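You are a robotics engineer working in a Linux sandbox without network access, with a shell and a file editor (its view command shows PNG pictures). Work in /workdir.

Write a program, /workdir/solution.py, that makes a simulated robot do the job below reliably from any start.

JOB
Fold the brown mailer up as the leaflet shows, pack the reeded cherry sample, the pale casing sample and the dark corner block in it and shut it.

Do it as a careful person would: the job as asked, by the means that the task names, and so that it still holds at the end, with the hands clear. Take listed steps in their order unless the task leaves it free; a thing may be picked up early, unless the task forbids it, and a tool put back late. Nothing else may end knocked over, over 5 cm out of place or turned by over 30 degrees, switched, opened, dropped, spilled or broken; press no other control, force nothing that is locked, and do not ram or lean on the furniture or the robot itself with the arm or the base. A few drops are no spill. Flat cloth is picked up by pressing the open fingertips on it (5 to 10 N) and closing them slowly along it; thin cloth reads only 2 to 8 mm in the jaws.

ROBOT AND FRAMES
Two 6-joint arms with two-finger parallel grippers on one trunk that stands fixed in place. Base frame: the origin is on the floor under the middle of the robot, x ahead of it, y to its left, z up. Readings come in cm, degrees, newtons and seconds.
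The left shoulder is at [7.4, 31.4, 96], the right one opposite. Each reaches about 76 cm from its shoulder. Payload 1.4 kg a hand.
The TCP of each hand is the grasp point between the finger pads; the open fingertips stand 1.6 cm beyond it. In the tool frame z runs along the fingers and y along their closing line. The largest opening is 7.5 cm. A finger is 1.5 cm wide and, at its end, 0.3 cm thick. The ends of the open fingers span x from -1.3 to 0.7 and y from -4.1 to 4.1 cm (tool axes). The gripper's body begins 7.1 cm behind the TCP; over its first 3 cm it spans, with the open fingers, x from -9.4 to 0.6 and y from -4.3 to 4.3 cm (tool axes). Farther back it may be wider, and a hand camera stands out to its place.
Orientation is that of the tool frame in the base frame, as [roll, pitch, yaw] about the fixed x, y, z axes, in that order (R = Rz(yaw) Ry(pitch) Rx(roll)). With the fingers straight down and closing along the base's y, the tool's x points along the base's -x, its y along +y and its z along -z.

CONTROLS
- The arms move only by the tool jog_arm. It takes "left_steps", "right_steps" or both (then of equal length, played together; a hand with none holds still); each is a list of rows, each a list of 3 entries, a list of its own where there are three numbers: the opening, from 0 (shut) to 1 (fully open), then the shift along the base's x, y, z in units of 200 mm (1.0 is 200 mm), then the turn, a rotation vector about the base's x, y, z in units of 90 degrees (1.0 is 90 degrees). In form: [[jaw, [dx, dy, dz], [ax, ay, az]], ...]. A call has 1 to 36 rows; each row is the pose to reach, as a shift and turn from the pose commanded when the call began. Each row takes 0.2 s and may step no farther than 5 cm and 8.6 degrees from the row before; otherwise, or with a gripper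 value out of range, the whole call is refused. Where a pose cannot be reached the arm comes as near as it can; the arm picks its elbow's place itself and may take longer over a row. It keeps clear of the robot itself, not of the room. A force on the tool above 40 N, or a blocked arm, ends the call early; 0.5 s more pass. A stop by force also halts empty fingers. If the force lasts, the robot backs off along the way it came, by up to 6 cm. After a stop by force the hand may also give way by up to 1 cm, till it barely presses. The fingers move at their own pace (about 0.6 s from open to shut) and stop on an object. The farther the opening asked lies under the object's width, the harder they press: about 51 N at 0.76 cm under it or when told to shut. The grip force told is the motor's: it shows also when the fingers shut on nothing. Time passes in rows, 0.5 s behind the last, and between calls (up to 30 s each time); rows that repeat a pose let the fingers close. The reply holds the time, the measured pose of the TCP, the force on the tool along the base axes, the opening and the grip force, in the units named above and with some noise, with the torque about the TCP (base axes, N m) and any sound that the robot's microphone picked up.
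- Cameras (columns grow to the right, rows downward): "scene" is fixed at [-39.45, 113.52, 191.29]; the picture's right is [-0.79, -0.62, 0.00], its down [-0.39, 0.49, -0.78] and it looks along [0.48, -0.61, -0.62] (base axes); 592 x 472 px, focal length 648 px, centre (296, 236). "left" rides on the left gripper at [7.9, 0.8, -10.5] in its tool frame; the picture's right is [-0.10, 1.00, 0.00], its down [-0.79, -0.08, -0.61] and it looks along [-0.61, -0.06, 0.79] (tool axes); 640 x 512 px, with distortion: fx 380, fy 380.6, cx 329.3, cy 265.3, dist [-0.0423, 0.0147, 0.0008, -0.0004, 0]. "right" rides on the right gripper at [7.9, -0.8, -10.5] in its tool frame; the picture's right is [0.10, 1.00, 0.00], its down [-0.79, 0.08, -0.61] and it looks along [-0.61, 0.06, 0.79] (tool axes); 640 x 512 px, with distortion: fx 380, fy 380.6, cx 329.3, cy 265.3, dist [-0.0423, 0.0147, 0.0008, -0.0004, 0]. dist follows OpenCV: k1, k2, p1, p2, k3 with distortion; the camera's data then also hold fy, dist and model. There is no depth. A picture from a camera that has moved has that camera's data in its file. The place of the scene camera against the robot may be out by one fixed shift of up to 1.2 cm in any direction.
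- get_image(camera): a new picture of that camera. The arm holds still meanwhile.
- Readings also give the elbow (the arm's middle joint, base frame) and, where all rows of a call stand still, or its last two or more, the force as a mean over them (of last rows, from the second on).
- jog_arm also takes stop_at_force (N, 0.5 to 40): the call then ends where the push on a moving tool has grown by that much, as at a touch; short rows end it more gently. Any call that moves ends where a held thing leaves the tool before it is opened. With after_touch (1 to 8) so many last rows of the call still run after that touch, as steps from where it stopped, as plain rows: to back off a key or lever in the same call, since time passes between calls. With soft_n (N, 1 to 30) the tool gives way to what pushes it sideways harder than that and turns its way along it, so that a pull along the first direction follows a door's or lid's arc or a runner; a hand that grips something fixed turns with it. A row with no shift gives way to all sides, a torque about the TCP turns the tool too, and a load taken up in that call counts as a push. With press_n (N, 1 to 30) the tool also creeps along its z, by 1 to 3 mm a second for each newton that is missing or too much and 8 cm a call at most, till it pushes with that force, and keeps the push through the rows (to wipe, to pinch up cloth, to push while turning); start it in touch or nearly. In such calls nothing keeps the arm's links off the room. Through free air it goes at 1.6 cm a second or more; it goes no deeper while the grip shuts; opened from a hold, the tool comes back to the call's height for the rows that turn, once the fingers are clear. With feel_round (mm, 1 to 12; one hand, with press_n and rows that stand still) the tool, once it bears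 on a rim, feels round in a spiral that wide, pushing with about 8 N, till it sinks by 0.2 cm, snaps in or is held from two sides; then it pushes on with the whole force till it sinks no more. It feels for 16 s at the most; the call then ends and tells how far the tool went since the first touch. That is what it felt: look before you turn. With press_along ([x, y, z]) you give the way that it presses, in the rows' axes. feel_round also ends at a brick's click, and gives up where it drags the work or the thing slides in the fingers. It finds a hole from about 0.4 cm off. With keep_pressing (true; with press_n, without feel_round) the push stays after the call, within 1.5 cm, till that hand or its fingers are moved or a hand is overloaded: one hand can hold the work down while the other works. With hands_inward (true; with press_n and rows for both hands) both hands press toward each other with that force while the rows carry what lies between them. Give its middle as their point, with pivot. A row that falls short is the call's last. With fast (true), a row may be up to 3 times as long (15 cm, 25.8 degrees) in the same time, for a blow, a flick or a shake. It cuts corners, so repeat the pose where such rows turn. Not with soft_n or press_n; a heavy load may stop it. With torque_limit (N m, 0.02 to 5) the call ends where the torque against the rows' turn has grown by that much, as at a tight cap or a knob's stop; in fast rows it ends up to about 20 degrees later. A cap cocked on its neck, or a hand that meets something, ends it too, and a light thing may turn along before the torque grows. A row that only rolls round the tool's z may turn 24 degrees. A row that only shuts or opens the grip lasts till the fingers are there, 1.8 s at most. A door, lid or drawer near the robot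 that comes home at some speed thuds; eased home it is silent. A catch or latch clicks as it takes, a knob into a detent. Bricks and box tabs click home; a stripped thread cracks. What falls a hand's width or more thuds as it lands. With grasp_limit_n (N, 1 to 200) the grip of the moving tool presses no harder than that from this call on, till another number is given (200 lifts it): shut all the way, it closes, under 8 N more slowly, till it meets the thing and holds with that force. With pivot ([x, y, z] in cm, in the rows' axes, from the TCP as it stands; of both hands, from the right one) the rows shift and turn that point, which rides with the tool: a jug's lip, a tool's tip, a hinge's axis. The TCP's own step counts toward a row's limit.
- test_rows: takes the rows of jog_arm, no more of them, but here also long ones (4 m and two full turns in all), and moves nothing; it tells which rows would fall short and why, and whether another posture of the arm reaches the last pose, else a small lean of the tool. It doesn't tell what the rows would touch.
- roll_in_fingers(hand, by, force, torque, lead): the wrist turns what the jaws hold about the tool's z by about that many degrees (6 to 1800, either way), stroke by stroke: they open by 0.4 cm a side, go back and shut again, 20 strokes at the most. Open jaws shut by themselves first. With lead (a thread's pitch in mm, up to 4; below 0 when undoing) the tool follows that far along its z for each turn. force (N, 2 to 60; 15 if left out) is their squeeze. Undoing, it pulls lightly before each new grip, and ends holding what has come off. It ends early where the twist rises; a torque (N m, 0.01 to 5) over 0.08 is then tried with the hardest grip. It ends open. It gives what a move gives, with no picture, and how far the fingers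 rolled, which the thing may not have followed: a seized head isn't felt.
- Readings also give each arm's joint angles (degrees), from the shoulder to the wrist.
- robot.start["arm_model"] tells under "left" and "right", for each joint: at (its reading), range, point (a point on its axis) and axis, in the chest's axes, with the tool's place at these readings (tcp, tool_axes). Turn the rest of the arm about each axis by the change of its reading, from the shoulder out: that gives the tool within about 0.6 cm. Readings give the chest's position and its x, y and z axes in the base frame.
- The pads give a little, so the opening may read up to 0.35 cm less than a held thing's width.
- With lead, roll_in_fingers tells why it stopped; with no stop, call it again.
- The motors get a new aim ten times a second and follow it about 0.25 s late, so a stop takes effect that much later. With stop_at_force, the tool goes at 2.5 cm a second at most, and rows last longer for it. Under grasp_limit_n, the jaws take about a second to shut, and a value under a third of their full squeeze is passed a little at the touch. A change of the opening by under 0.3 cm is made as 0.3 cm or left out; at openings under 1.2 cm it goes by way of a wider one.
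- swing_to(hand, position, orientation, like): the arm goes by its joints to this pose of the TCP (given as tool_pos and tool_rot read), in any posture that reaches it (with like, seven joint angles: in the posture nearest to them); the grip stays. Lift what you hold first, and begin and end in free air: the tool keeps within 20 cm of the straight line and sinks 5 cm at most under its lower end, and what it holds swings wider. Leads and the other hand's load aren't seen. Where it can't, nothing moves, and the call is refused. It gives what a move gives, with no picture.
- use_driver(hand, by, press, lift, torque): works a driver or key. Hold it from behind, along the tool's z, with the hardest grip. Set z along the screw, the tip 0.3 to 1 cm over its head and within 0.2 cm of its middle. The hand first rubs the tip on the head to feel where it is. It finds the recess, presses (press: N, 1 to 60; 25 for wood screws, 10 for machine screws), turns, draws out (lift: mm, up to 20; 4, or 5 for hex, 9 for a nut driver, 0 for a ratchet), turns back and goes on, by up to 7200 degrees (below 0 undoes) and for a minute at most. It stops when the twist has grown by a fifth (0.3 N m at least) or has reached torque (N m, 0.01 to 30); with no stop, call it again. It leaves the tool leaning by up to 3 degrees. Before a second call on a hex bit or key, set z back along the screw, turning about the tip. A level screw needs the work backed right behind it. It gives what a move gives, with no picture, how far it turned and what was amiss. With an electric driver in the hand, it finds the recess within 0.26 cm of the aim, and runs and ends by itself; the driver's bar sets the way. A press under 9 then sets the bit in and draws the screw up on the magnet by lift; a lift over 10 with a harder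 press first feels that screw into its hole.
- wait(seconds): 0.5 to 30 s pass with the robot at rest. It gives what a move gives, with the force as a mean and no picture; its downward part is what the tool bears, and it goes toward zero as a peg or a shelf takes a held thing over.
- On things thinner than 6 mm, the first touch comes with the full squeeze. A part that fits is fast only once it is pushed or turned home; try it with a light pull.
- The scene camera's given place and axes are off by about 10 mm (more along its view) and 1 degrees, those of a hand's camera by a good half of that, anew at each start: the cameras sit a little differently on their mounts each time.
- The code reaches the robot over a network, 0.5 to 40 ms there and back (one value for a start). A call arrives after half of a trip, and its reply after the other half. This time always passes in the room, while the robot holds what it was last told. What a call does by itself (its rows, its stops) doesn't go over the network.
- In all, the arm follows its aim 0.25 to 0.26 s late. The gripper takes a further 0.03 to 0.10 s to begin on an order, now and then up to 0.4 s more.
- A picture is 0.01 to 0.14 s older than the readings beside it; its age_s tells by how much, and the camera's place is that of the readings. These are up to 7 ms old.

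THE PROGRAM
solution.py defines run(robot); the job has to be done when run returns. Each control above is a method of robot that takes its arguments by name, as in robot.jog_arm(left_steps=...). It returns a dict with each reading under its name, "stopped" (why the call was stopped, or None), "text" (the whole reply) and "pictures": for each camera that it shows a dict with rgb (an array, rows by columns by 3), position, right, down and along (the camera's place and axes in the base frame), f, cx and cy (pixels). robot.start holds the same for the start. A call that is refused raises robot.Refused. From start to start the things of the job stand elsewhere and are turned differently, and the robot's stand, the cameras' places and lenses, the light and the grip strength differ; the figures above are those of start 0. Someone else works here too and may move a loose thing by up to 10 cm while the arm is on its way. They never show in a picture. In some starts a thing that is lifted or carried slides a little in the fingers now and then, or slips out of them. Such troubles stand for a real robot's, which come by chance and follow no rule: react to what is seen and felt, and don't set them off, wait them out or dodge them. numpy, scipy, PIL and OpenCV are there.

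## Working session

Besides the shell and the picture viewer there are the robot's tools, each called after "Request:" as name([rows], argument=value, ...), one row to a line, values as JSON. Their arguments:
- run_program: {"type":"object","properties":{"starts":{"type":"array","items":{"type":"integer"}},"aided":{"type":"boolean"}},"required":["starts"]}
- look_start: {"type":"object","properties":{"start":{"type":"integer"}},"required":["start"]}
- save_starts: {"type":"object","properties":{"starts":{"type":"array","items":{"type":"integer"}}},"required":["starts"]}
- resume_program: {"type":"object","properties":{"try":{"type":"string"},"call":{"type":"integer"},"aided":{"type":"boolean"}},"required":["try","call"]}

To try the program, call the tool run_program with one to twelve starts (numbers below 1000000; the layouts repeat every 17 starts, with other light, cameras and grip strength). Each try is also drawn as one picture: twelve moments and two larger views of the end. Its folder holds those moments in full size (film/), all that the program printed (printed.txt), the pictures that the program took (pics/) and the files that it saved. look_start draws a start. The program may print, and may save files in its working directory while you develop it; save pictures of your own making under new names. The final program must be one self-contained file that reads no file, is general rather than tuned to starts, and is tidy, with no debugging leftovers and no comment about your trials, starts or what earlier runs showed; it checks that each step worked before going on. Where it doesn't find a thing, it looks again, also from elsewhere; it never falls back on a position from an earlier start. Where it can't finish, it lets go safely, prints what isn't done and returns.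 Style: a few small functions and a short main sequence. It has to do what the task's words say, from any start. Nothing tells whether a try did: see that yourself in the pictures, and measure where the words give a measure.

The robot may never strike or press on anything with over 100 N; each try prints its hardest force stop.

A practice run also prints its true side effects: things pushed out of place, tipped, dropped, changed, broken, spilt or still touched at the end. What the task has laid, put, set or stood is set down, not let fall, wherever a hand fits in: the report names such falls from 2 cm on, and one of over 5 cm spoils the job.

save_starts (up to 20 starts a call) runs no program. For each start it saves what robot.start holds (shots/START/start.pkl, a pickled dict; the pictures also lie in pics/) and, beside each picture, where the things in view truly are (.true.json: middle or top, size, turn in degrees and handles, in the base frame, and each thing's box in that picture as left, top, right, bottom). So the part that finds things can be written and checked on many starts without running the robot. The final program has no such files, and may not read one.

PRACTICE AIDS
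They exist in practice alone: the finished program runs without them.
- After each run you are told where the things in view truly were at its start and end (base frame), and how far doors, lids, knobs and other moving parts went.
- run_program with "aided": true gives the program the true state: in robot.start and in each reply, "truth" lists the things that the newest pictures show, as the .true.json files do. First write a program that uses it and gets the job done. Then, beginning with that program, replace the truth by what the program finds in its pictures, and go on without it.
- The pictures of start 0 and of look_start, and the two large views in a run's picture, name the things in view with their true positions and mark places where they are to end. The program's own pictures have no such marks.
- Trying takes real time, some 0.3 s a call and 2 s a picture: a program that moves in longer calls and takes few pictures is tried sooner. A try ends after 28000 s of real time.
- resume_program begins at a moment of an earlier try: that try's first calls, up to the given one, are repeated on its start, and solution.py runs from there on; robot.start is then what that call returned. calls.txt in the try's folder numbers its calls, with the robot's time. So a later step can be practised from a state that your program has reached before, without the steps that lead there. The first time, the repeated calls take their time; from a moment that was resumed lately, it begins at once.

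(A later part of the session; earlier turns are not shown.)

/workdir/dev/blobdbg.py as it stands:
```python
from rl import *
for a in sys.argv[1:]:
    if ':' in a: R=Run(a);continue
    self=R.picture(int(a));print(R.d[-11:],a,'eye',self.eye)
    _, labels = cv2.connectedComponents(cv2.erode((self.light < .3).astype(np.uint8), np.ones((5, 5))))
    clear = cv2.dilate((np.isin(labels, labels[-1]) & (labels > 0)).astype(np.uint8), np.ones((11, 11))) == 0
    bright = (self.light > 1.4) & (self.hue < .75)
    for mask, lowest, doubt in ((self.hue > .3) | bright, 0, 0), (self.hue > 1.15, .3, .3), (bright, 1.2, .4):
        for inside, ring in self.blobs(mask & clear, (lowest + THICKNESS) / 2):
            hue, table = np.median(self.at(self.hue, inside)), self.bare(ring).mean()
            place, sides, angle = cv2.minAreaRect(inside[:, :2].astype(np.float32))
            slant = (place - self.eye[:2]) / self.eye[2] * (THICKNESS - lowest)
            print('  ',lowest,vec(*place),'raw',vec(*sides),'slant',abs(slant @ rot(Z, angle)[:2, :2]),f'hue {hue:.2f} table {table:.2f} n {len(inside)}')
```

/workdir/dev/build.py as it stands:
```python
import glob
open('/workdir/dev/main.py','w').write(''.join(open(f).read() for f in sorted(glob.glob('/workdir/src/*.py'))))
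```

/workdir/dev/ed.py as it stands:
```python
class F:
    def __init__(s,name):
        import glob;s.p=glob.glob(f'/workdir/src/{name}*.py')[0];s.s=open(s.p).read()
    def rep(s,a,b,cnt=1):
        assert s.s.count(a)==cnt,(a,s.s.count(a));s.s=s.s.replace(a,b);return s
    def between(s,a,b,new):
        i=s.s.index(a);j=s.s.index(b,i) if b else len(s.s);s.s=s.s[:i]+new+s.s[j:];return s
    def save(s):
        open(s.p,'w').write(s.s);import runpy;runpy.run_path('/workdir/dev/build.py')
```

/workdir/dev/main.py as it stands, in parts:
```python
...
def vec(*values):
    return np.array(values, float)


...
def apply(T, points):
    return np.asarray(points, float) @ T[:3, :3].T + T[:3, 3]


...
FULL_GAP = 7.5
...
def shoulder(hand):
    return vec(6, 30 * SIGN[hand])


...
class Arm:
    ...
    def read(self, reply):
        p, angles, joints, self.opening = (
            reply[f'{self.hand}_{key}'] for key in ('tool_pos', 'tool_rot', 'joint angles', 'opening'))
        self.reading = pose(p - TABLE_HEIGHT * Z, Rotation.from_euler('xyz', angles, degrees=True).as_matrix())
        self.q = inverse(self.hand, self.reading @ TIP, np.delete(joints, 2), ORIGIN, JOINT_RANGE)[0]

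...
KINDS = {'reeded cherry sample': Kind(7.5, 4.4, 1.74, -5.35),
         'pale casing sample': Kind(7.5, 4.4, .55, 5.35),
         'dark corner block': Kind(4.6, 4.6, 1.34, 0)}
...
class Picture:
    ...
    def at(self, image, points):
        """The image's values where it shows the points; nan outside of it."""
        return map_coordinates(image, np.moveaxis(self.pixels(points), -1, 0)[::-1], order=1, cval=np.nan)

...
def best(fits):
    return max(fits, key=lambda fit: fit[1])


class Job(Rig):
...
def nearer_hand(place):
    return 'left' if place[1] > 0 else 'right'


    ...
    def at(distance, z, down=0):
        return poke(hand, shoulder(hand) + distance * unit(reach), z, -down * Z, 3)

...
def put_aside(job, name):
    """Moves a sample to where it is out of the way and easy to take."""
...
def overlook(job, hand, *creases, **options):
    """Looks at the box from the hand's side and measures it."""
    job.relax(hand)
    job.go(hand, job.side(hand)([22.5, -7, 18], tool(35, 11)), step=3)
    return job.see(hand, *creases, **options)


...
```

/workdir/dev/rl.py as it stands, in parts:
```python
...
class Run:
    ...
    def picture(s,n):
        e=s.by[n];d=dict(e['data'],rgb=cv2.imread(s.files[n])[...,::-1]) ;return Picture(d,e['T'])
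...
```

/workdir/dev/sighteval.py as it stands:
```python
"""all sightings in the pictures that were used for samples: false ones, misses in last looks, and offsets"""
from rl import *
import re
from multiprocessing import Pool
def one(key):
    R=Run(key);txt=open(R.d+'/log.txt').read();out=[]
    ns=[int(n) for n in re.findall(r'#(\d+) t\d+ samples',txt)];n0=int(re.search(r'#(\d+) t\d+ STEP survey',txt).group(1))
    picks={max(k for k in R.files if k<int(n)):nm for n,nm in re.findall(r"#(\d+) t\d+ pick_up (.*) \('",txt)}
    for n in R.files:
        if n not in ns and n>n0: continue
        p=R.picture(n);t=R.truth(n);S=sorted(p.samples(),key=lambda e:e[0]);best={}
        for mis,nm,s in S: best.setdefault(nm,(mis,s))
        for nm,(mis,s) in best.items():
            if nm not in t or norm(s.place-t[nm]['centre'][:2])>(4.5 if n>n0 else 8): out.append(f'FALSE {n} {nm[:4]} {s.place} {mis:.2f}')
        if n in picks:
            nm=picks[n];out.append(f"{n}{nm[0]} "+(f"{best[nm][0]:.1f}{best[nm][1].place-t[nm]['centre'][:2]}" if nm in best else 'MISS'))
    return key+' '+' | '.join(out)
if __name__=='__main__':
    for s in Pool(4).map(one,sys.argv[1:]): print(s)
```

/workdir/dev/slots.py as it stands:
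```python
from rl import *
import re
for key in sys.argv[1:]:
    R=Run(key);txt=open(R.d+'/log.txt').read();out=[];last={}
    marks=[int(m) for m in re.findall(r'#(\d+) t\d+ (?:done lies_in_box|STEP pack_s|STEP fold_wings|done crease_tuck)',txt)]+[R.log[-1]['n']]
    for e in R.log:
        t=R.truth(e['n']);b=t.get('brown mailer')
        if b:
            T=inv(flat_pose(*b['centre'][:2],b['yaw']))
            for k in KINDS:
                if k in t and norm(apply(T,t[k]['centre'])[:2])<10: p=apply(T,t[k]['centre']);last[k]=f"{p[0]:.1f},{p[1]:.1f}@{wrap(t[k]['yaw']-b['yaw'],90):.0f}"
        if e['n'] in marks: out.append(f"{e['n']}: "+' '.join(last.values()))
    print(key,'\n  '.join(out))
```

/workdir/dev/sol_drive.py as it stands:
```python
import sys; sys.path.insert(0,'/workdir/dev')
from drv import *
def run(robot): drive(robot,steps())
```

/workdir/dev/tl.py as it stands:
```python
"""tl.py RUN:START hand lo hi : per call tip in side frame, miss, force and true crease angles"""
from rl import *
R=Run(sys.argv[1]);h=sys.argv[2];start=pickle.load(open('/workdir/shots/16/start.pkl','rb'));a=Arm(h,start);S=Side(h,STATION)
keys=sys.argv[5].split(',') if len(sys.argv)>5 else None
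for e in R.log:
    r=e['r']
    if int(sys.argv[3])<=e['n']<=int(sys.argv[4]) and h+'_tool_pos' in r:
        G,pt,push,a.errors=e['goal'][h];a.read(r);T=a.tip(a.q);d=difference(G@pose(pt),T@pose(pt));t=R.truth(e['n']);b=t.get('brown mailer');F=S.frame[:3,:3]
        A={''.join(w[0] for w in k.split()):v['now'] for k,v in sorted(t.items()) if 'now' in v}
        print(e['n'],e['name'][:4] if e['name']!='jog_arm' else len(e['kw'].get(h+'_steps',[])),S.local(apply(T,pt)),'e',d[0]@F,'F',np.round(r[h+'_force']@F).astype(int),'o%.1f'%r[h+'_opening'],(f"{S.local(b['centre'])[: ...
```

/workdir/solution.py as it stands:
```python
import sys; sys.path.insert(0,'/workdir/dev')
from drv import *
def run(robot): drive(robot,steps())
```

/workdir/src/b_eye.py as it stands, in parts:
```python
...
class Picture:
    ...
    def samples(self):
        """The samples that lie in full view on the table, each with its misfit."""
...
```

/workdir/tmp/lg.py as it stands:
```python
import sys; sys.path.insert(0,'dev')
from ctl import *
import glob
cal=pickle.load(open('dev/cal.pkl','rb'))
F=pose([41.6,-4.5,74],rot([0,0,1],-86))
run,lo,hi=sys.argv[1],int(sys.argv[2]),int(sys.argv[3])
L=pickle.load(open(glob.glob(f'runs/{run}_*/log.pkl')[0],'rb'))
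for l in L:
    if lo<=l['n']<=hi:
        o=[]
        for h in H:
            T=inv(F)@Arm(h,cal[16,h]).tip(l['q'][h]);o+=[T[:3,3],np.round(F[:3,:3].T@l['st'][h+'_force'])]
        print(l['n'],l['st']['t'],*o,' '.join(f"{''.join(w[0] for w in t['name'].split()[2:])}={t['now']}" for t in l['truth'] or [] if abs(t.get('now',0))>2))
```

```bash
cd /workdir && cat > dev/boxhue.py <<'EOF'
from rl import *
import re
for key in sys.argv[1:]:
    R=Run(key);txt=open(R.d+'/log.txt').read()
    for n in re.findall(r'#(\d+) t\d+ done lies_in_box',txt):
        m=max(k for k in R.files if k<int(n));F=[x for x in R.fits if x[0]==m];p=R.picture(m);p.T=F[-1][1];M=max(F,key=lambda x:x[4][1])[4][0]
        print(key,m,' '.join('%.2f'%np.median(p.at(p.hue,apply(M.T,vec(*itertools.product(x+vec(-1,0,1),(0,1,2),[1.2]))))) for x in np.arange(-6,7,1.5)))
EOF
python dev/boxhue.py 94:1 102:9 102:11 102:12 104:0 105:15 105:16 105:19 105:3
```

```text
94:1 380 1.02 1.03 1.05 1.06 1.07 1.07 1.07 1.06 1.01
94:1 403 1.76 1.79 1.76 1.08 1.09 1.09 1.09 1.06 1.02
94:1 423 1.72 1.77 1.78 1.07 1.07 1.08 1.06 0.65 0.65
94:1 451 1.81 1.76 1.47 1.39 1.36 1.30 1.02 0.62 0.62
102:9 359 1.69 1.73 1.56 1.14 1.15 1.13 1.11 1.07 1.05
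102:9 384 1.71 1.77 1.32 1.12 1.12 1.11 1.11 0.71 0.68
102:9 403 1.73 1.79 1.80 1.39 1.40 1.35 1.15 0.68 0.66
102:11 382 1.70 1.75 1.23 1.09 1.09 1.09 1.09 1.05 1.02
102:11 404 1.70 1.79 1.25 1.09 1.10 1.10 1.10 0.72 0.67
102:11 425 1.67 1.70 1.70 1.33 1.33 1.31 1.06 0.67 0.64
102:12 372 1.65 1.65 1.50 1.05 1.05 1.05 1.05 1.02 0.99
102:12 391 1.66 1.63 1.45 1.06 1.04 1.08 0.82 0.62 0.63
102:12 410 1.72 1.74 1.62 1.48 1.34 1.37 0.99 0.64 0.63
104:0 378 1.79 1.88 1.44 1.13 1.15 1.12 1.15 1.09 1.06
104:0 397 1.76 1.76 1.20 1.11 1.10 1.21 1.06 0.73 0.71
104:0 415 1.78 1.99 1.92 1.31 1.43 1.38 0.99 0.68 0.64
105:15 419 1.71 1.73 1.18 1.05 1.06 1.04 1.03 1.02 0.97
105:15 439 1.72 1.75 1.12 1.05 1.04 1.08 0.81 0.65 0.65
105:15 459 1.78 1.76 1.87 1.47 1.43 1.44 0.99 0.69 0.69
105:16 394 1.79 1.86 1.23 1.09 1.12 1.11 1.09 1.07 1.02
105:16 419 1.76 1.88 1.17 1.10 1.10 1.07 1.07 0.68 0.67
105:16 438 1.80 1.75 1.90 1.39 1.35 1.32 1.06 0.69 0.67
105:19 380 1.85 1.81 1.18 1.11 1.08 1.08 1.10 1.07 0.99
105:19 404 1.88 1.85 1.17 1.09 1.12 1.10 1.14 0.68 0.67
105:19 423 1.89 2.03 2.02 1.43 1.43 1.48 1.28 0.67 0.63
105:3 401 1.77 1.69 1.52 1.10 1.10 1.12 1.10 1.07 1.04
105:3 417 1.77 1.68 1.52 1.09 1.10 1.10 1.08 1.07 1.03
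```

```bash
cd /workdir && python - <<'EOF'
import sys;sys.path.insert(0,'dev')
from ed import F
F('b').rep("""                place, sides, angle = cv2.minAreaRect(inside[:, :2].astype(np.float32))
""","""                hidden = 1 - (self.at(clear.astype(float), ring) > .5).mean()
                place, sides, angle = cv2.minAreaRect(inside[:, :2].astype(np.float32))
""").rep("""                              + 3 * max(0, abs(hue - kind.hue) - .2) + 4 * max(0, .45 - table))
                    if misfit < 1.5:
""","""                              + 3 * max(0, abs(hue - kind.hue) - .2) + 4 * max(0, .45 - table) + 5 * hidden)
                    if misfit < 1.5 and min(norm(place - shoulder(hand)) for hand in HANDS) < 67:
""").save()
EOF
python - <<'EOF'
import re
s=open('/workdir/dev/sighteval.py').read()
s=s.replace("        if n in picks:","        if n<=n0:\n            for nm,(mis,s) in best.items():\n                if nm in t and norm(s.place-t[nm]['centre'][:2])<8: good.setdefault(nm[0],[]).append(round(mis,1))\n        elif n not in picks and not best: out.append(f'none {n}')\n        if n in picks and picks[n] not in best:").replace("out=[]","out=[];good={}").replace("return key+' '+","return key+' '+str({k:(len(v),float(min(v))) for k,v in good.items()})+' '+")
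open('/workdir/dev/sighteval.py','w').write(s)
EOF
python dev/sighteval.py 94:1 94:17 94:2 102:9 102:11 102:12 102:13 103:10 104:0 105:15 105:16 105:19 105:3 91:5 91:7 87:14
```

```text
94:1 {'p': (3, 0.1), 'r': (3, 0.2), 'd': (4, 0.2)} none 63 | none 426
94:17 {'p': (5, 0.2), 'r': (5, 0.3), 'd': (3, 0.4)} 
94:2 {'r': (6, 0.1), 'p': (6, 0.2), 'd': (1, 0.3)} 
102:9 {'r': (5, 0.4), 'p': (5, 0.3), 'd': (1, 0.5)} 
102:11 {'r': (8, 0.2), 'p': (3, 0.8)} 
102:12 {'p': (4, 0.4), 'r': (6, 0.4), 'd': (7, 0.1)} 
102:13 {'r': (4, 0.2), 'p': (5, 0.5), 'd': (1, 0.5)} 
103:10 {'r': (4, 0.1), 'p': (3, 0.2), 'd': (5, 0.2)} none 60 | none 62 | none 433 | none 435 | none 437 | none 439
104:0 {'p': (5, 0.3), 'd': (3, 0.3), 'r': (4, 0.6)} 
105:15 {'p': (4, 0.0), 'r': (9, 0.2), 'd': (2, 0.5)} none 58
105:16 {'r': (4, 0.2), 'd': (3, 0.2), 'p': (6, 0.8)} 
105:19 {'r': (3, 0.1), 'p': (5, 0.1), 'd': (1, 0.2)} 
105:3 {'p': (4, 0.4), 'd': (2, 1.1), 'r': (2, 0.1)} FALSE 25 reed [26.  14.1] 0.90 | none 420 | none 422 | none 464 | none 468 | none 482 | none 484 | none 486 | none 488 | none 490 | none 492 | none 494 | none 496 | none 498 | none 502 | none 504 | none 506
91:5 {'p': (4, 0.2), 'r': (5, 0.3), 'd': (4, 0.0)} none 383 | none 385
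91:7 {'p': (4, 0.1), 'r': (6, 0.5), 'd': (3, 0.3)} 
87:14 {'r': (4, 0.1), 'd': (6, 0.2), 'p': (7, 0.3)} none 66 | 72p MISS
```

```bash
cd /workdir && python dev/rl.py 4 0.5 102:11 17-33 87:14 66 72; python dev/blobdbg.py 87:14 66 72; grep -n "samples\b" runs/102_start11/log.txt | head -3 | cut -c1-200
```

```text
9
087_start14 66 eye [46.3 18.7 21.7]
087_start14 72 eye [44.1  2.2 17.3]
   0 [49.3 17.8] raw [9.2 6. ] slant [1.7 0. ] hue 0.76 table 0.73 n 1953
4:#30 t38 samples ['pale [45.9 37.3] e[ 0.2 -0.1] -1', 'dark [ 39.8 -47.1] e[-0.7 -0.4] 1', 'reeded [67.6 33.6] e[ 0.2 -0.2] 0']
6:#32 t42 samples ['dark [ 40.  -46.7] e[-0.5 -0. ] -0']
7:#34 t44 samples ['pale [45.5 37.7] e[-0.2  0.3] 0', 'reeded [67.5 33.5] e[ 0.1 -0.3] -1']
```

View /workdir/tmp/m.png

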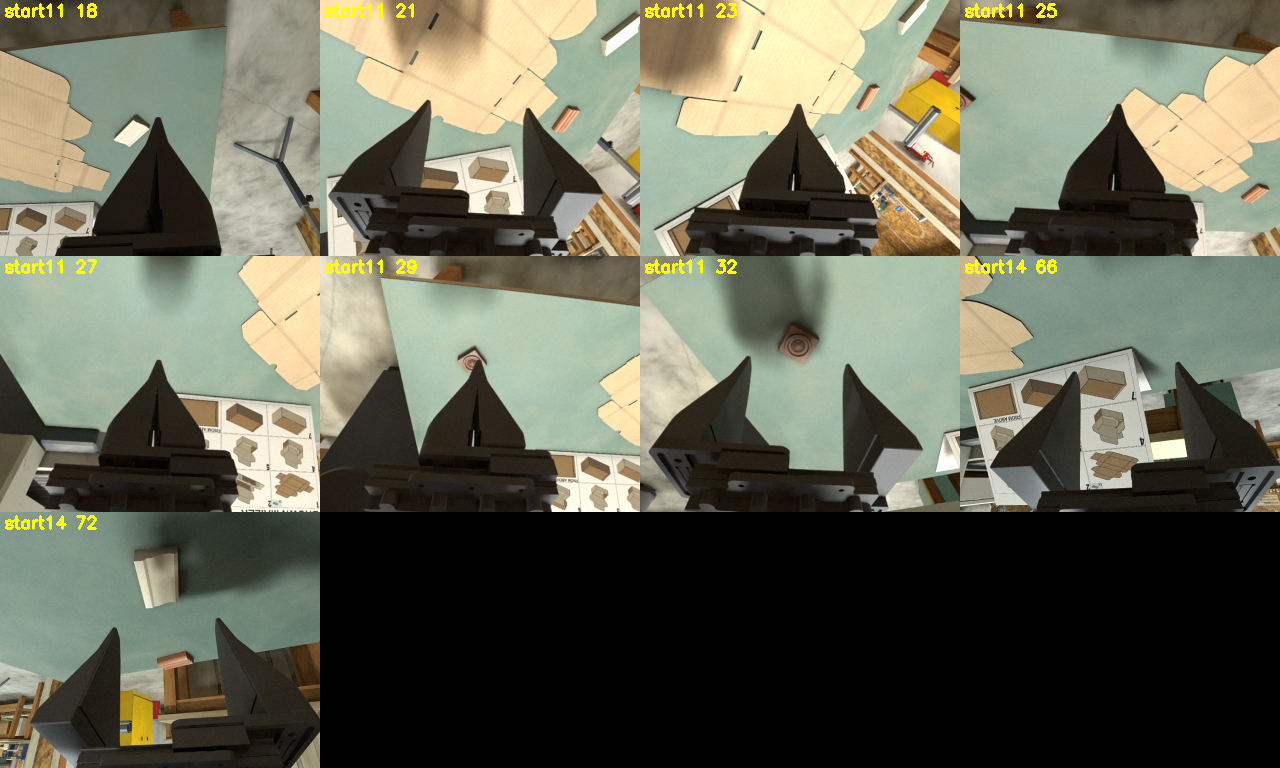

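```bash
cd /workdir && python - <<'EOF'
import sys;sys.path.insert(0,'dev')
from ed import F
F('c').rep("for gap in (0, FULL_GAP) for hand in hands","for gap in (FULL_GAP, 0) for hand in hands").rep("""    \"\"\"Makes waypoints for the fingers on the two long sides of a sample.\"\"\"""","""    \"\"\"Makes waypoints for the fingers on the two long sides of a sample. They take it short of its
    middle, so that in the box it leaves room for the tuck flap.\"\"\"""").rep("sample.place - .35 * R[:2, 1]","sample.place - .7 * R[:2, 1]").save()
F('e').rep("""        put_aside(job, name)
    if not (taken""","""        put_aside(job, name)
    overlook(job, nearer_hand(job.samples[name].place), 'lid')
    if not (taken""").rep("""    overlook(job, 'left', 'lid')
    for name in KINDS:""","""    for name in KINDS:""").save()
EOF
SX=44.5 python dev/dry2.py | uniq | tail -12; cp dev/sol_drive.py solution.py
```

```text
[[np.True_, np.True_, np.True_, np.True_, np.True_, np.True_, np.True_, np.True_, np.True_], [np.True_, np.True_, np.True_, np.True_, np.True_, np.True_, np.True_, np.True_, np.True_]]
fold_back_wall 49 121
  near ['<module>', 'fold_front_wall'] left 0.4 [35.  -5.2 12.7] [ 61.  59.  43.  84. 129.  55.]
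fold_front_wall 59 141
fold_right_side 218 389
fold_left_side 376 639
pack_samples 517 838
fold_wings 589 947
  near ['shut_lid', 'repeated', 'crease_tuck'] right 0.21 [50.5 -3.5 16.9] [ 30.  39. 138. -84.  75. -90.]
close_box 667 1073
```

Request:
run_program(starts=[3,16,23,24], aided=true)

```text
start 3: the program ran to its end; ended at 1107 s after 593 calls; force stops 0; side effects: none; picture: runs/106_start3/film.png
truly, at the start (base frame, cm): brown mailer middle [42.0, -12.2, 74.1], turned 154.0 degrees; reeded cherry sample middle [28.2, 23.0, 74.9], turned -88.0 degrees; brown mailer inside top [41.8, -12.6, 74.3], turned 154.0 degrees; pale casing sample middle [51.6, 15.7, 74.9], turned -150.0 degrees; dark corner block middle [40.3, -45.6, 74.9], turned -129.0 degrees; brown mailer back wall middle [38.1, -20.1, 74.1], turned to -0.0 degrees (shut 90.0, open 0.0); brown mailer lid middle [34.3, -27.9, 74.1], turned to -0.0 degrees (shut 90.0, open 0.0); brown mailer right lid wing middle [24.4, -23.1, 74.1], turned to 0.0 degrees (shut 90.0, open 0.0); brown mailer right back ear middle [27.4, -14.8, 74.1], turned to 0.0 degrees (shut 90.0, open 0.0); brown mailer tuck flap middle [30.7, -35.3, 74.1], turned to -0.0 degrees (shut 90.0, open 0.0); brown mailer right inner wall middle [24.1, -3.5, 74.1], turned to -0.0 degrees (shut 90.0, open 0.0); brown mailer right front ear middle [35.0, 0.8, 74.1], turned to -0.0 degrees (shut 90.0, open 0.0); brown mailer right outer wall middle [30.3, -6.5, 74.1], turned to -0.0 degrees (shut 90.0, open 0.0); brown mailer right wall top middle [27.1, -5.0, 74.1], turned to -0.0 degrees (shut 90.0, open 0.0); brown mailer left lid wing middle [44.2, -32.8, 74.1], turned to 0.0 degrees (shut 90.0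, open 0.0); brown mailer left back ear middle [49.0, -25.3, 74.1], turned to 0.0 degrees (shut 90.0, open 0.0)
truly, at the end (base frame, cm): brown mailer middle [42.3, 0.7, 74.1], turned -83.0 degrees; reeded cherry sample middle [42.2, 5.8, 75.2], turned -84.0 degrees; brown mailer inside top [42.7, 0.7, 74.3], turned -83.0 degrees; pale casing sample middle [43.0, -3.9, 75.2], turned -83.0 degrees; dark corner block middle [42.6, 0.9, 75.2], turned -83.0 degrees; brown mailer left wall top middle [41.1, 10.1, 80.5], turned to 89.5 degrees (shut 90.0, open 0.0); brown mailer left outer wall middle [41.1, 10.4, 77.3], turned to 89.6 degrees (shut 90.0, open 0.0); brown mailer left lid wing middle [41.3, 9.4, 77.9], turned to 89.0 degrees (shut 90.0, open 0.0); brown mailer right wall top middle [43.4, -8.8, 80.5], turned to 85.8 degrees (shut 90.0, open 0.0); brown mailer right outer wall middle [43.5, -9.1, 77.3], turned to 89.6 degrees (shut 90.0, open 0.0); brown mailer right inner wall middle [43.4, -8.4, 77.4], turned to 93.5 degrees (shut 90.0, open 0.0); brown mailer right lid wing middle [43.4, -8.0, 77.9], turned to 89.1 degrees (shut 90.0, open 0.0); brown mailer right back ear middle [46.5, -8.4, 77.1], turned to 89.5 degrees (shut 90.0, open 0.0); brown mailer lid middle [42.3, 0.7, 80.2], turned to 91.5 degrees (shut 90.0, open 0.0); brown mailer front wall middle [36.6, 0.0, 77.3], turned to 89.3 degrees (shut 90.0, open 0.0); brown mailer tuck flap middle [36.9, 0.0, 77.2], turned to 88.1 degrees (shut 90.0, open 0.0)
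truly, parts that move: brown mailer back wall turns from 90 (shut) to 0 (open) degrees: -0 at the start, -0.1 to 161 on the way, 90.9 at the end; brown mailer lid turns from 90 (shut) to 0 (open) degrees: -0 at the start, -4.7 to 91.5 on the way, 91.5 at the end; brown mailer right lid wing turns from 90 (shut) to 0 (open) degrees: 0 at the start, 0 to 151.9 on the way, 89.1 at the end; brown mailer right back ear turns from 90 (shut) to 0 (open) degrees: 0 at the start, -78.1 to 146 on the way, 89.5 at the end; brown mailer tuck flap turns from 90 (shut) to 0 (open) degrees: -0 at the start, -0.4 to 125.9 on the way, 88.1 at the end; brown mailer right inner wall turns from 90 (shut) to 0 (open) degrees: -0 at the start, -0 to 110.5 on the way, 93.5 at the end; brown mailer right front ear turns from 90 (shut) to 0 (open) degrees: -0 at the start, -0 to 143.6 on the way, 89.5 at the end; brown mailer right outer wall turns from 90 (shut) to 0 (open) degrees: -0 at the start, -0 to 90.4 on the way, 89.6 at the end
survey 32; make_room 175; fold_back_wall 223; fold_front_wall 234; fold_right_side 326; fold_left_side 405; pack_samples 480; fold_wings 526; close_box 593; real 1576 sim 1107

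start 16: the program ran to its end; ended at 1024 s after 540 calls; force stops 0; side effects: none; picture: runs/106_start16/film.png
truly, at the start (base frame, cm): brown mailer middle [41.6, -4.5, 74.1], turned -86.0 degrees; reeded cherry sample middle [33.2, 26.8, 74.9], turned 104.0 degrees; brown mailer inside top [42.0, -4.5, 74.3], turned -86.0 degrees; pale casing sample middle [57.8, 17.8, 74.9], turned -105.0 degrees; dark corner block middle [48.6, -40.5, 74.9], turned -137.0 degrees; brown mailer right front ear middle [33.8, -17.1, 74.1], turned to -0.0 degrees (shut 90.0, open 0.0); brown mailer right outer wall middle [42.5, -17.5, 74.1], turned to -0.0 degrees (shut 90.0, open 0.0); brown mailer right wall top middle [42.8, -20.9, 74.1], turned to 0.0 degrees (shut 90.0, open 0.0); brown mailer right inner wall middle [43.1, -24.4, 74.1], turned to 0.0 degrees (shut 90.0, open 0.0); brown mailer front wall middle [32.8, -5.2, 74.1], turned to 0.0 degrees (shut 90.0, open 0.0); brown mailer right back ear middle [51.1, -15.8, 74.1], turned to 0.0 degrees (shut 90.0, open 0.0); brown mailer left front ear middle [32.0, 6.8, 74.1], turned to -0.0 degrees (shut 90.0, open 0.0); brown mailer left inner wall middle [40.1, 15.4, 74.1], turned to 0.0 degrees (shut 90.0, open 0.0); brown mailer left wall top middle [40.3, 11.9, 74.1], turned to 0.0 degrees (shut 90.0, open 0.0); brown mailer left outer wall middle [40.6, 8.5, 74.1], turned to -0.0 degrees (shut 90.0, open 0.0); brown mailer back wall middle [50.4, -3.8, 74.1], turned to -0.0 degrees (shut 90.0, open 0.0)
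truly, at the end (base frame, cm): brown mailer middle [45.4, 0.6, 74.1], turned -87.0 degrees; reeded cherry sample middle [45.6, 5.6, 75.2], turned 91.0 degrees; brown mailer inside top [45.8, 0.6, 74.3], turned -87.0 degrees; pale casing sample middle [46.1, -4.1, 75.2], turned -89.0 degrees; dark corner block middle [45.8, 0.7, 75.2], turned -87.0 degrees; brown mailer left wall top middle [44.8, 10.1, 80.5], turned to 90.4 degrees (shut 90.0, open 0.0); brown mailer right wall top middle [45.9, -8.9, 80.5], turned to 88.2 degrees (shut 90.0, open 0.0); brown mailer left outer wall middle [44.8, 10.4, 77.3], turned to 89.6 degrees (shut 90.0, open 0.0); brown mailer left lid wing middle [45.0, 9.2, 77.9], turned to 92.5 degrees (shut 90.0, open 0.0); brown mailer right outer wall middle [45.9, -9.3, 77.3], turned to 89.6 degrees (shut 90.0, open 0.0); brown mailer right inner wall middle [45.9, -8.6, 77.4], turned to 91.1 degrees (shut 90.0, open 0.0); brown mailer right lid wing middle [46.0, -8.1, 77.9], turned to 90.9 degrees (shut 90.0, open 0.0); brown mailer right back ear middle [49.0, -8.8, 77.1], turned to 89.5 degrees (shut 90.0, open 0.0); brown mailer lid middle [45.4, 0.6, 80.2], turned to 91.5 degrees (shut 90.0, open 0.0); brown mailer front wall middle [39.7, 0.3, 77.3], turned to 89.4 degrees (shut 90.0, open 0.0); brown mailer tuck flap middle [40.0, 0.3, 77.2], turned to 88.1 degrees (shut 90.0, open 0.0)
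truly, parts that move: brown mailer right front ear turns from 90 (shut) to 0 (open) degrees: -0 at the start, -0 to 142 on the way, 89.5 at the end; brown mailer right outer wall turns from 90 (shut) to 0 (open) degrees: -0 at the start, -0.1 to 90.4 on the way, 89.6 at the end; brown mailer right wall top turns from 90 (shut) to 0 (open) degrees: 0 at the start, -0.2 to 144.8 on the way, 88.2 at the end; brown mailer right inner wall turns from 90 (shut) to 0 (open) degrees: 0 at the start, 0 to 110.5 on the way, 91.1 at the end; brown mailer front wall turns from 90 (shut) to 0 (open) degrees: 0 at the start, -1.2 to 90 on the way, 89.4 at the end; brown mailer right back ear turns from 90 (shut) to 0 (open) degrees: 0 at the start, -77.3 to 145.3 on the way, 89.5 at the end; brown mailer left front ear turns from 90 (shut) to 0 (open) degrees: -0 at the start, -0 to 146.1 on the way, 89.5 at the end; brown mailer left inner wall turns from 90 (shut) to 0 (open) degrees: 0 at the start, 0 to 106.6 on the way, 88.9 at the end
survey 32; make_room 138; fold_back_wall 189; fold_front_wall 198; fold_right_side 287; fold_left_side 354; pack_samples 433; fold_wings 477; close_box 540; real 1473 sim 1024

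start 23: the program ran to its end; ended at 1044 s after 560 calls; force stops 0; side effects: none; picture: runs/106_start23/film.png
truly, at the start (base frame, cm): brown mailer middle [34.3, -20.4, 74.1], turned -116.0 degrees; reeded cherry sample middle [32.5, 3.9, 74.9], turned -111.0 degrees; brown mailer inside top [34.7, -20.6, 74.3], turned -116.0 degrees; pale casing sample middle [48.5, 20.6, 74.9], turned -34.0 degrees; dark corner block middle [30.6, -58.8, 74.9], turned -52.0 degrees; brown mailer right back ear middle [36.9, -34.9, 74.1], turned to 0.0 degrees (shut 90.0, open 0.0); brown mailer left front ear middle [31.7, -5.8, 74.1], turned to -0.0 degrees (shut 90.0, open 0.0); brown mailer right outer wall middle [28.7, -32.1, 74.1], turned to -0.0 degrees (shut 90.0, open 0.0); brown mailer right wall top middle [27.2, -35.2, 74.1], turned to 0.0 degrees (shut 90.0, open 0.0); brown mailer back wall middle [42.3, -24.2, 74.1], turned to -0.0 degrees (shut 90.0, open 0.0); brown mailer right inner wall middle [25.7, -38.3, 74.1], turned to 0.0 degrees (shut 90.0, open 0.0); brown mailer right lid wing middle [45.3, -37.9, 74.1], turned to 0.0 degrees (shut 90.0, open 0.0); brown mailer front wall middle [26.4, -16.6, 74.1], turned to 0.0 degrees (shut 90.0, open 0.0); brown mailer left outer wall middle [40.0, -8.7, 74.1], turned to -0.0 degrees (shut 90.0, open 0.0); brown mailer right front ear middle [21.3, -27.4, 74.1], turned to -0.0 degrees (shut 90.0, open 0.0); brown mailer left wall top middle [41.5, -5.5, 74.1], turned to 0.0 degrees (shut 90.0, open 0.0)
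truly, at the end (base frame, cm): brown mailer middle [41.4, 0.2, 74.1], turned -84.0 degrees; reeded cherry sample middle [41.0, 5.4, 75.2], turned -90.0 degrees; brown mailer inside top [41.8, 0.3, 74.3], turned -84.0 degrees; pale casing sample middle [41.8, -4.5, 75.2], turned -85.0 degrees; dark corner block middle [41.0, 0.3, 75.2], turned 5.0 degrees; brown mailer left wall top middle [40.5, 9.7, 80.5], turned to 88.8 degrees (shut 90.0, open 0.0); brown mailer right wall top middle [42.3, -9.2, 80.4], turned to 90.8 degrees (shut 90.0, open 0.0); brown mailer left outer wall middle [40.4, 10.1, 77.3], turned to 89.6 degrees (shut 90.0, open 0.0); brown mailer left inner wall middle [40.5, 9.3, 77.4], turned to 90.5 degrees (shut 90.0, open 0.0); brown mailer left lid wing middle [40.7, 9.0, 77.9], turned to 89.0 degrees (shut 90.0, open 0.0); brown mailer right outer wall middle [42.3, -9.6, 77.3], turned to 89.6 degrees (shut 90.0, open 0.0); brown mailer right inner wall middle [42.3, -8.8, 77.3], turned to 88.6 degrees (shut 90.0, open 0.0); brown mailer right lid wing middle [42.4, -8.4, 77.9], turned to 89.0 degrees (shut 90.0, open 0.0); brown mailer right back ear middle [45.4, -8.9, 77.1], turned to 89.5 degrees (shut 90.0, open 0.0); brown mailer front wall middle [35.7, -0.3, 77.3], turned to 89.4 degrees (shut 90.0, open 0.0); brown mailer tuck flap middle [36.0, -0.3, 77.2], turned to 88.1 degrees (shut 90.0, open 0.0)
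truly, parts that move: brown mailer right back ear turns from 90 (shut) to 0 (open) degrees: 0 at the start, -78.1 to 151.1 on the way, 89.5 at the end; brown mailer left front ear turns from 90 (shut) to 0 (open) degrees: -0 at the start, -0 to 143.4 on the way, 89.5 at the end; brown mailer right outer wall turns from 90 (shut) to 0 (open) degrees: -0 at the start, -0 to 90.4 on the way, 89.6 at the end; brown mailer right wall top turns from 90 (shut) to 0 (open) degrees: 0 at the start, -0.3 to 143.5 on the way, 90.8 at the end; brown mailer back wall turns from 90 (shut) to 0 (open) degrees: -0 at the start, -0 to 161 on the way, 90.9 at the end; brown mailer right inner wall turns from 90 (shut) to 0 (open) degrees: 0 at the start, 0 to 98.3 on the way, 88.6 at the end; brown mailer right lid wing turns from 90 (shut) to 0 (open) degrees: 0 at the start, 0 to 148.8 on the way, 89 at the end; brown mailer front wall turns from 90 (shut) to 0 (open) degrees: 0 at the start, -1.5 to 90.2 on the way, 89.4 at the end
survey 32; make_room 135; fold_back_wall 180; fold_front_wall 188; fold_right_side 278; fold_left_side 360; pack_samples 457; fold_wings 498; close_box 560; real 1500 sim 1044

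start 24: the program ran to its end; ended at 1114 s after 585 calls; force stops 0; side effects: none; picture: runs/106_start24/film.png
truly, at the start (base frame, cm): brown mailer middle [33.4, -26.9, 74.1], turned 76.0 degrees; reeded cherry sample middle [41.4, 9.1, 74.9], turned 55.0 degrees; brown mailer inside top [33.0, -26.8, 74.3], turned 76.0 degrees; pale casing sample middle [40.8, 23.7, 74.9], turned -86.0 degrees; dark corner block middle [49.0, -46.8, 74.9], turned -77.0 degrees; brown mailer back wall middle [24.9, -24.8, 74.1], turned to -0.0 degrees (shut 90.0, open 0.0); brown mailer left back ear middle [22.1, -36.5, 74.1], turned to 0.0 degrees (shut 90.0, open 0.0); brown mailer left outer wall middle [30.3, -39.5, 74.1], turned to -0.0 degrees (shut 90.0, open 0.0); brown mailer lid middle [16.5, -22.7, 74.1], turned to -0.0 degrees (shut 90.0, open 0.0); brown mailer front wall middle [41.9, -29.0, 74.1], turned to 0.0 degrees (shut 90.0, open 0.0); brown mailer right back ear middle [27.9, -13.2, 74.1], turned to 0.0 degrees (shut 90.0, open 0.0); brown mailer right outer wall middle [36.6, -14.3, 74.1], turned to -0.0 degrees (shut 90.0, open 0.0); brown mailer left wall top middle [29.4, -42.9, 74.1], turned to 0.0 degrees (shut 90.0, open 0.0); brown mailer left lid wing middle [13.8, -33.4, 74.1], turned to 0.0 degrees (shut 90.0, open 0.0); brown mailer left front ear middle [38.9, -40.6, 74.1], turned to -0.0 degrees (shut 90.0, open 0.0); brown mailer right lid wing middle [19.1, -12.0, 74.1], turned to 0.0 degrees (shut 90.0, open 0.0)
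truly, at the end (base frame, cm): brown mailer middle [41.1, 0.7, 74.1], turned -84.0 degrees; reeded cherry sample middle [40.9, 5.9, 75.2], turned 96.0 degrees; brown mailer inside top [41.5, 0.8, 74.3], turned -84.0 degrees; pale casing sample middle [42.0, -4.5, 75.2], turned -84.0 degrees; dark corner block middle [41.0, 0.6, 75.2], turned -84.0 degrees; brown mailer left wall top middle [40.1, 10.2, 80.5], turned to 89.9 degrees (shut 90.0, open 0.0); brown mailer right wall top middle [42.0, -8.7, 80.4], turned to 90.8 degrees (shut 90.0, open 0.0); brown mailer left outer wall middle [40.1, 10.5, 77.3], turned to 89.6 degrees (shut 90.0, open 0.0); brown mailer left lid wing middle [40.2, 9.4, 78.2], turned to 89.0 degrees (shut 90.0, open 0.0); brown mailer right outer wall middle [42.0, -9.1, 77.3], turned to 89.6 degrees (shut 90.0, open 0.0); brown mailer right lid wing middle [41.9, -8.0, 78.2], turned to 89.5 degrees (shut 90.0, open 0.0); brown mailer right inner wall middle [42.0, -8.4, 77.3], turned to 88.5 degrees (shut 90.0, open 0.0); brown mailer right back ear middle [45.1, -8.4, 77.1], turned to 89.5 degrees (shut 90.0, open 0.0); brown mailer tuck flap middle [35.7, 0.2, 77.9], turned to 91.8 degrees (shut 90.0, open 0.0); brown mailer lid middle [41.1, 0.7, 80.6], turned to 87.8 degrees (shut 90.0, open 0.0); brown mailer front wall middle [35.4, 0.2, 77.3], turned to 89.4 degrees (shut 90.0, open 0.0)
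truly, parts that move: brown mailer back wall turns from 90 (shut) to 0 (open) degrees: -0 at the start, -0 to 161.1 on the way, 90.9 at the end; brown mailer left back ear turns from 90 (shut) to 0 (open) degrees: 0 at the start, -78.5 to 141.5 on the way, 89.5 at the end; brown mailer left outer wall turns from 90 (shut) to 0 (open) degrees: -0 at the start, -0.2 to 90.4 on the way, 89.6 at the end; brown mailer lid turns from 90 (shut) to 0 (open) degrees: -0 at the start, -5.3 to 91.5 on the way, 87.8 at the end; brown mailer front wall turns from 90 (shut) to 0 (open) degrees: 0 at the start, -1.2 to 89.7 on the way, 89.4 at the end; brown mailer right back ear turns from 90 (shut) to 0 (open) degrees: 0 at the start, -78.5 to 156.9 on the way, 89.5 at the end; brown mailer right outer wall turns from 90 (shut) to 0 (open) degrees: -0 at the start, -0.9 to 90.4 on the way, 89.6 at the end; brown mailer left wall top turns from 90 (shut) to 0 (open) degrees: 0 at the start, -0.1 to 144.6 on the way, 89.9 at the end
survey 32; make_room 142; fold_back_wall 221; fold_front_wall 228; fold_right_side 316; fold_left_side 399; pack_samples 475; fold_wings 522; close_box 585; real 1619 sim 1114
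```

```bash
cd /workdir; python dev/slots.py 106:3 106:16 106:23 106:24 | grep -A1 -v "^ " | head -0; python dev/slots.py 106:3 106:16 106:23 106:24 | awk '/^106/{print $1} {l=$0} NR%7==0{print l}'; python dev/tl.py 106:24 right 556 585 l,tf,rlw,llw | cut -c1-150; for s in 3 16 23 24; do python dev/lg.py 106:$s | grep -E "STOP|trouble|let_go|False|None|REFUS" | cut -c1-150; echo; done
```

```text
106:3
  593: -5.1,0.5@-1 4.7,0.1@0 -0.2,0.3@0
106:16
  540: -5.0,0.5@-2 4.7,0.5@-2 -0.1,0.4@0
106:23
  560: -5.2,0.1@-6 4.7,-0.1@-1 -0.1,-0.4@-1
106:24
  585: -5.2,0.3@0 5.3,0.4@0 0.1,-0.1@0
556 2 [-1.2  3.  20.3] e [ 0.  -0.  -0.1] F [-1  3 -1] o6.0 [-1.1 -0.3] -84 t0 llw=88 l=-1 rlw=90 tf=58  
557 10 [-1.3  1.4 17.1] e [-0.2 -0.2  1.2] F [ 1 -4  4] o6.0 [-1.1 -0.3] -84 t0 llw=88 l=9 rlw=90 tf=96  
558 2 [-1.2  1.3 16.6] e [-0.1 -0.3  0.7] F [ 2 -6  4] o6.0 [-1.1 -0.3] -84 t0 llw=88 l=10 rlw=90 tf=105  
559 2 [-1.2  1.3 16.3] e [-0.1 -0.3  0.3] F [ 1 -5  5] o6.0 [-1.1 -0.3] -84 t0 llw=88 l=11 rlw=90 tf=112  
560 2 [-1.2  1.4 16.1] e [-0.1 -0.2  0.2] F [ 1 -5  5] o6.0 [-1.1 -0.3] -84 t0 llw=88 l=11 rlw=90 tf=115  
561 2 [-1.2  1.4 16.1] e [-0.1 -0.2  0.1] F [ 2 -7  4] o6.0 [-1.1 -0.3] -84 t0 llw=88 l=11 rlw=90 tf=117  
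562 3 [-1.1  1.4 14.8] e [-0.  -0.2 -1. ] F [-1  3  5] o3.5 [-1.1 -0.3] -84 t0 llw=88 l=6 rlw=90 tf=133  
563 5 [-1.   0.2 13.7] e [-0.1  0.6 -0.9] F [-3  7  2] o3.5 [-1.1 -0.3] -84 t0 llw=88 l=12 rlw=90 tf=135  
564 2 [-0.7  0.1 13.8] e [ 0.2  0.5 -0.9] F [-2  5  1] o3.5 [-0.8 -0.5] -85 t0 llw=88 l=11 rlw=90 tf=135  
565 2 [-0.5 -0.3 13.9] e [ 0.4  0.1 -0.7] F [-2  2  1] o3.5 [-0.6 -1. ] -85 t0 llw=88 l=10 rlw=90 tf=135  
566 5 [-0.3 -1.3 13.1] e [ 0.4  0.7 -0.1] F [-1  5  1] o3.5 [-0.4 -1.2] -85 t0 llw=88 l=17 rlw=90 tf=136  
567 2 [-0.4 -1.5 13. ] e [ 0.4  0.5 -0.1] F [-1  3  2] o3.5 [-0.4 -1.3] -85 t0 llw=88 l=17 rlw=90 tf=136  
568 2 [-0.4 -1.7 13. ] e [ 0.3  0.3 -0.1] F [0 3 0] o3.5 [-0.5 -1.5] -84 t0 llw=88 l=17 rlw=90 tf=136  
569 5 [-0.3 -3.  11.6] e [0.3 0.4 0.3] F [0 4 3] o3.5 [-0.5 -1.5] -84 t0 llw=88 l=30 rlw=90 tf=137  
570 2 [-0.4 -3.1 11.3] e [ 0.2  0.3 -0. ] F [ 4 -4  5] o3.6 [-0.5 -1.5] -85 t0 llw=88 l=31 rlw=90 tf=138  
571 5 [-0.4 -3.8  9.6] e [0.1 0.4 0.3] F [ 1 -1  7] o3.5 [-0.6 -1.4] -84 t0 llw=88 l=44 rlw=90 tf=138  
572 2 [-0.4 -3.9  9.4] e [0.1 0.3 0.2] F [1 0 6] o3.6 [-0.6 -1.4] -84 t0 llw=88 l=46 rlw=90 tf=138  
573 6 [-0.7 -3.8  7.5] e [-0.2  0.8  1.2] F [0 0 5] o3.7 [-0.9 -0.8] -85 t0 llw=88 l=59 rlw=90 tf=137  
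574 2 [-0.7 -4.   6.9] e [-0.2  0.6  0.6] F [ 3 -3  5] o3.7 [-1.  -0.7] -85 t0 llw=88 l=65 rlw=90 tf=134  
575 2 [-0.7 -4.2  6.8] e [-0.2  0.4  0.5] F [ 1 -1  1] o3.7 [-1.  -0.7] -85 t0 llw=88 l=67 rlw=90 tf=133  
576 14 [-0.7 -1.9  9.3] e [-0.1  0.9  0.6] F [-1  4  2] o6.0 [-0.7 -1.5] -86 t0 llw=88 l=67 rlw=90 tf=105  
577 6 [ 0.1 -3.6  6.5] e [ 0.7 -0.5 -0.2] F [ 4 -2 18] o6.0 [-0.1 -2.5] -84 t0 llw=89 l=92 rlw=90 tf=88  
578 2 [-0.2 -3.4  6.5] e [ 0.4 -0.3 -0.2] F [ 7 -5 16] o6.0 [-0.4 -2.3] -84 t0 llw=89 l=92 rlw=90 tf=88  
579 2 [-0.6 -3.   6.5] e [ 0.1  0.1 -0.2] F [ 4 -4 13] o6.0 [-0.7 -1.9] -84 t0 llw=89 l=92 rlw=90 tf=88  
580 wait [-0.6 -3.   6.5] e [ 0.1  0.1 -0.2] F [ 4 -3 14] o6.0 [-0.7 -1.9] -84 t0 llw=89 l=92 rlw=90 tf=88  
581 7 [-0.8 -2.1 13.8] e [-0.1 -0.2 -0.1] F [-1  0 -1] o6.0 [-0.7 -1.9] -84 t0 llw=89 l=88 tf=92  
582 0 [-0.7 -2.2 13.7] e [ 0.  -0.2 -0.1] F [-1 -1 -3] o6.0 [-0.7 -1.9] -84 t0 llw=89 l=88 rlw=90 tf=92  
583 15 [22.2 -5.5 17.8] e [ 0.  -0.3 -0.2] F [ 0 -1 -1] o0.0 [-0.7 -1.9] -84 t0 llw=89 rlw=90  
585 12 [ 37.9 -15.   23.1] e [-0.1 -0.   0.1] F [0 3 1] o0.0 [-0.7 -1.9] -84 t0 llw=89 rlw=90  
84 pick_up pale casing sample None
186 done lift_edge False [0.0, 6.9]
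576 STOPPED stopped in row 3 (right hand): the held thing left the tool; the commanded pose is now the measured one

149 done lift_edge False [0.0, 6.83]

146 done lift_edge False [0.0, 6.9]
540 STOPPED stopped in row 5 (right hand): the held thing left the tool; the commanded pose is now the measured one
545 STOPPED stopped in row 2 (right hand): the held thing left the tool; the commanded pose is now the measured one

153 done lift_edge False [0.0, 6.89]
160 done lift_edge False [0.0, 6.89]
169 done lift_edge False [0.0, 6.89]
176 done lift_edge False [0.0, 6.89]
185 done lift_edge False [0.0, 6.89]
```

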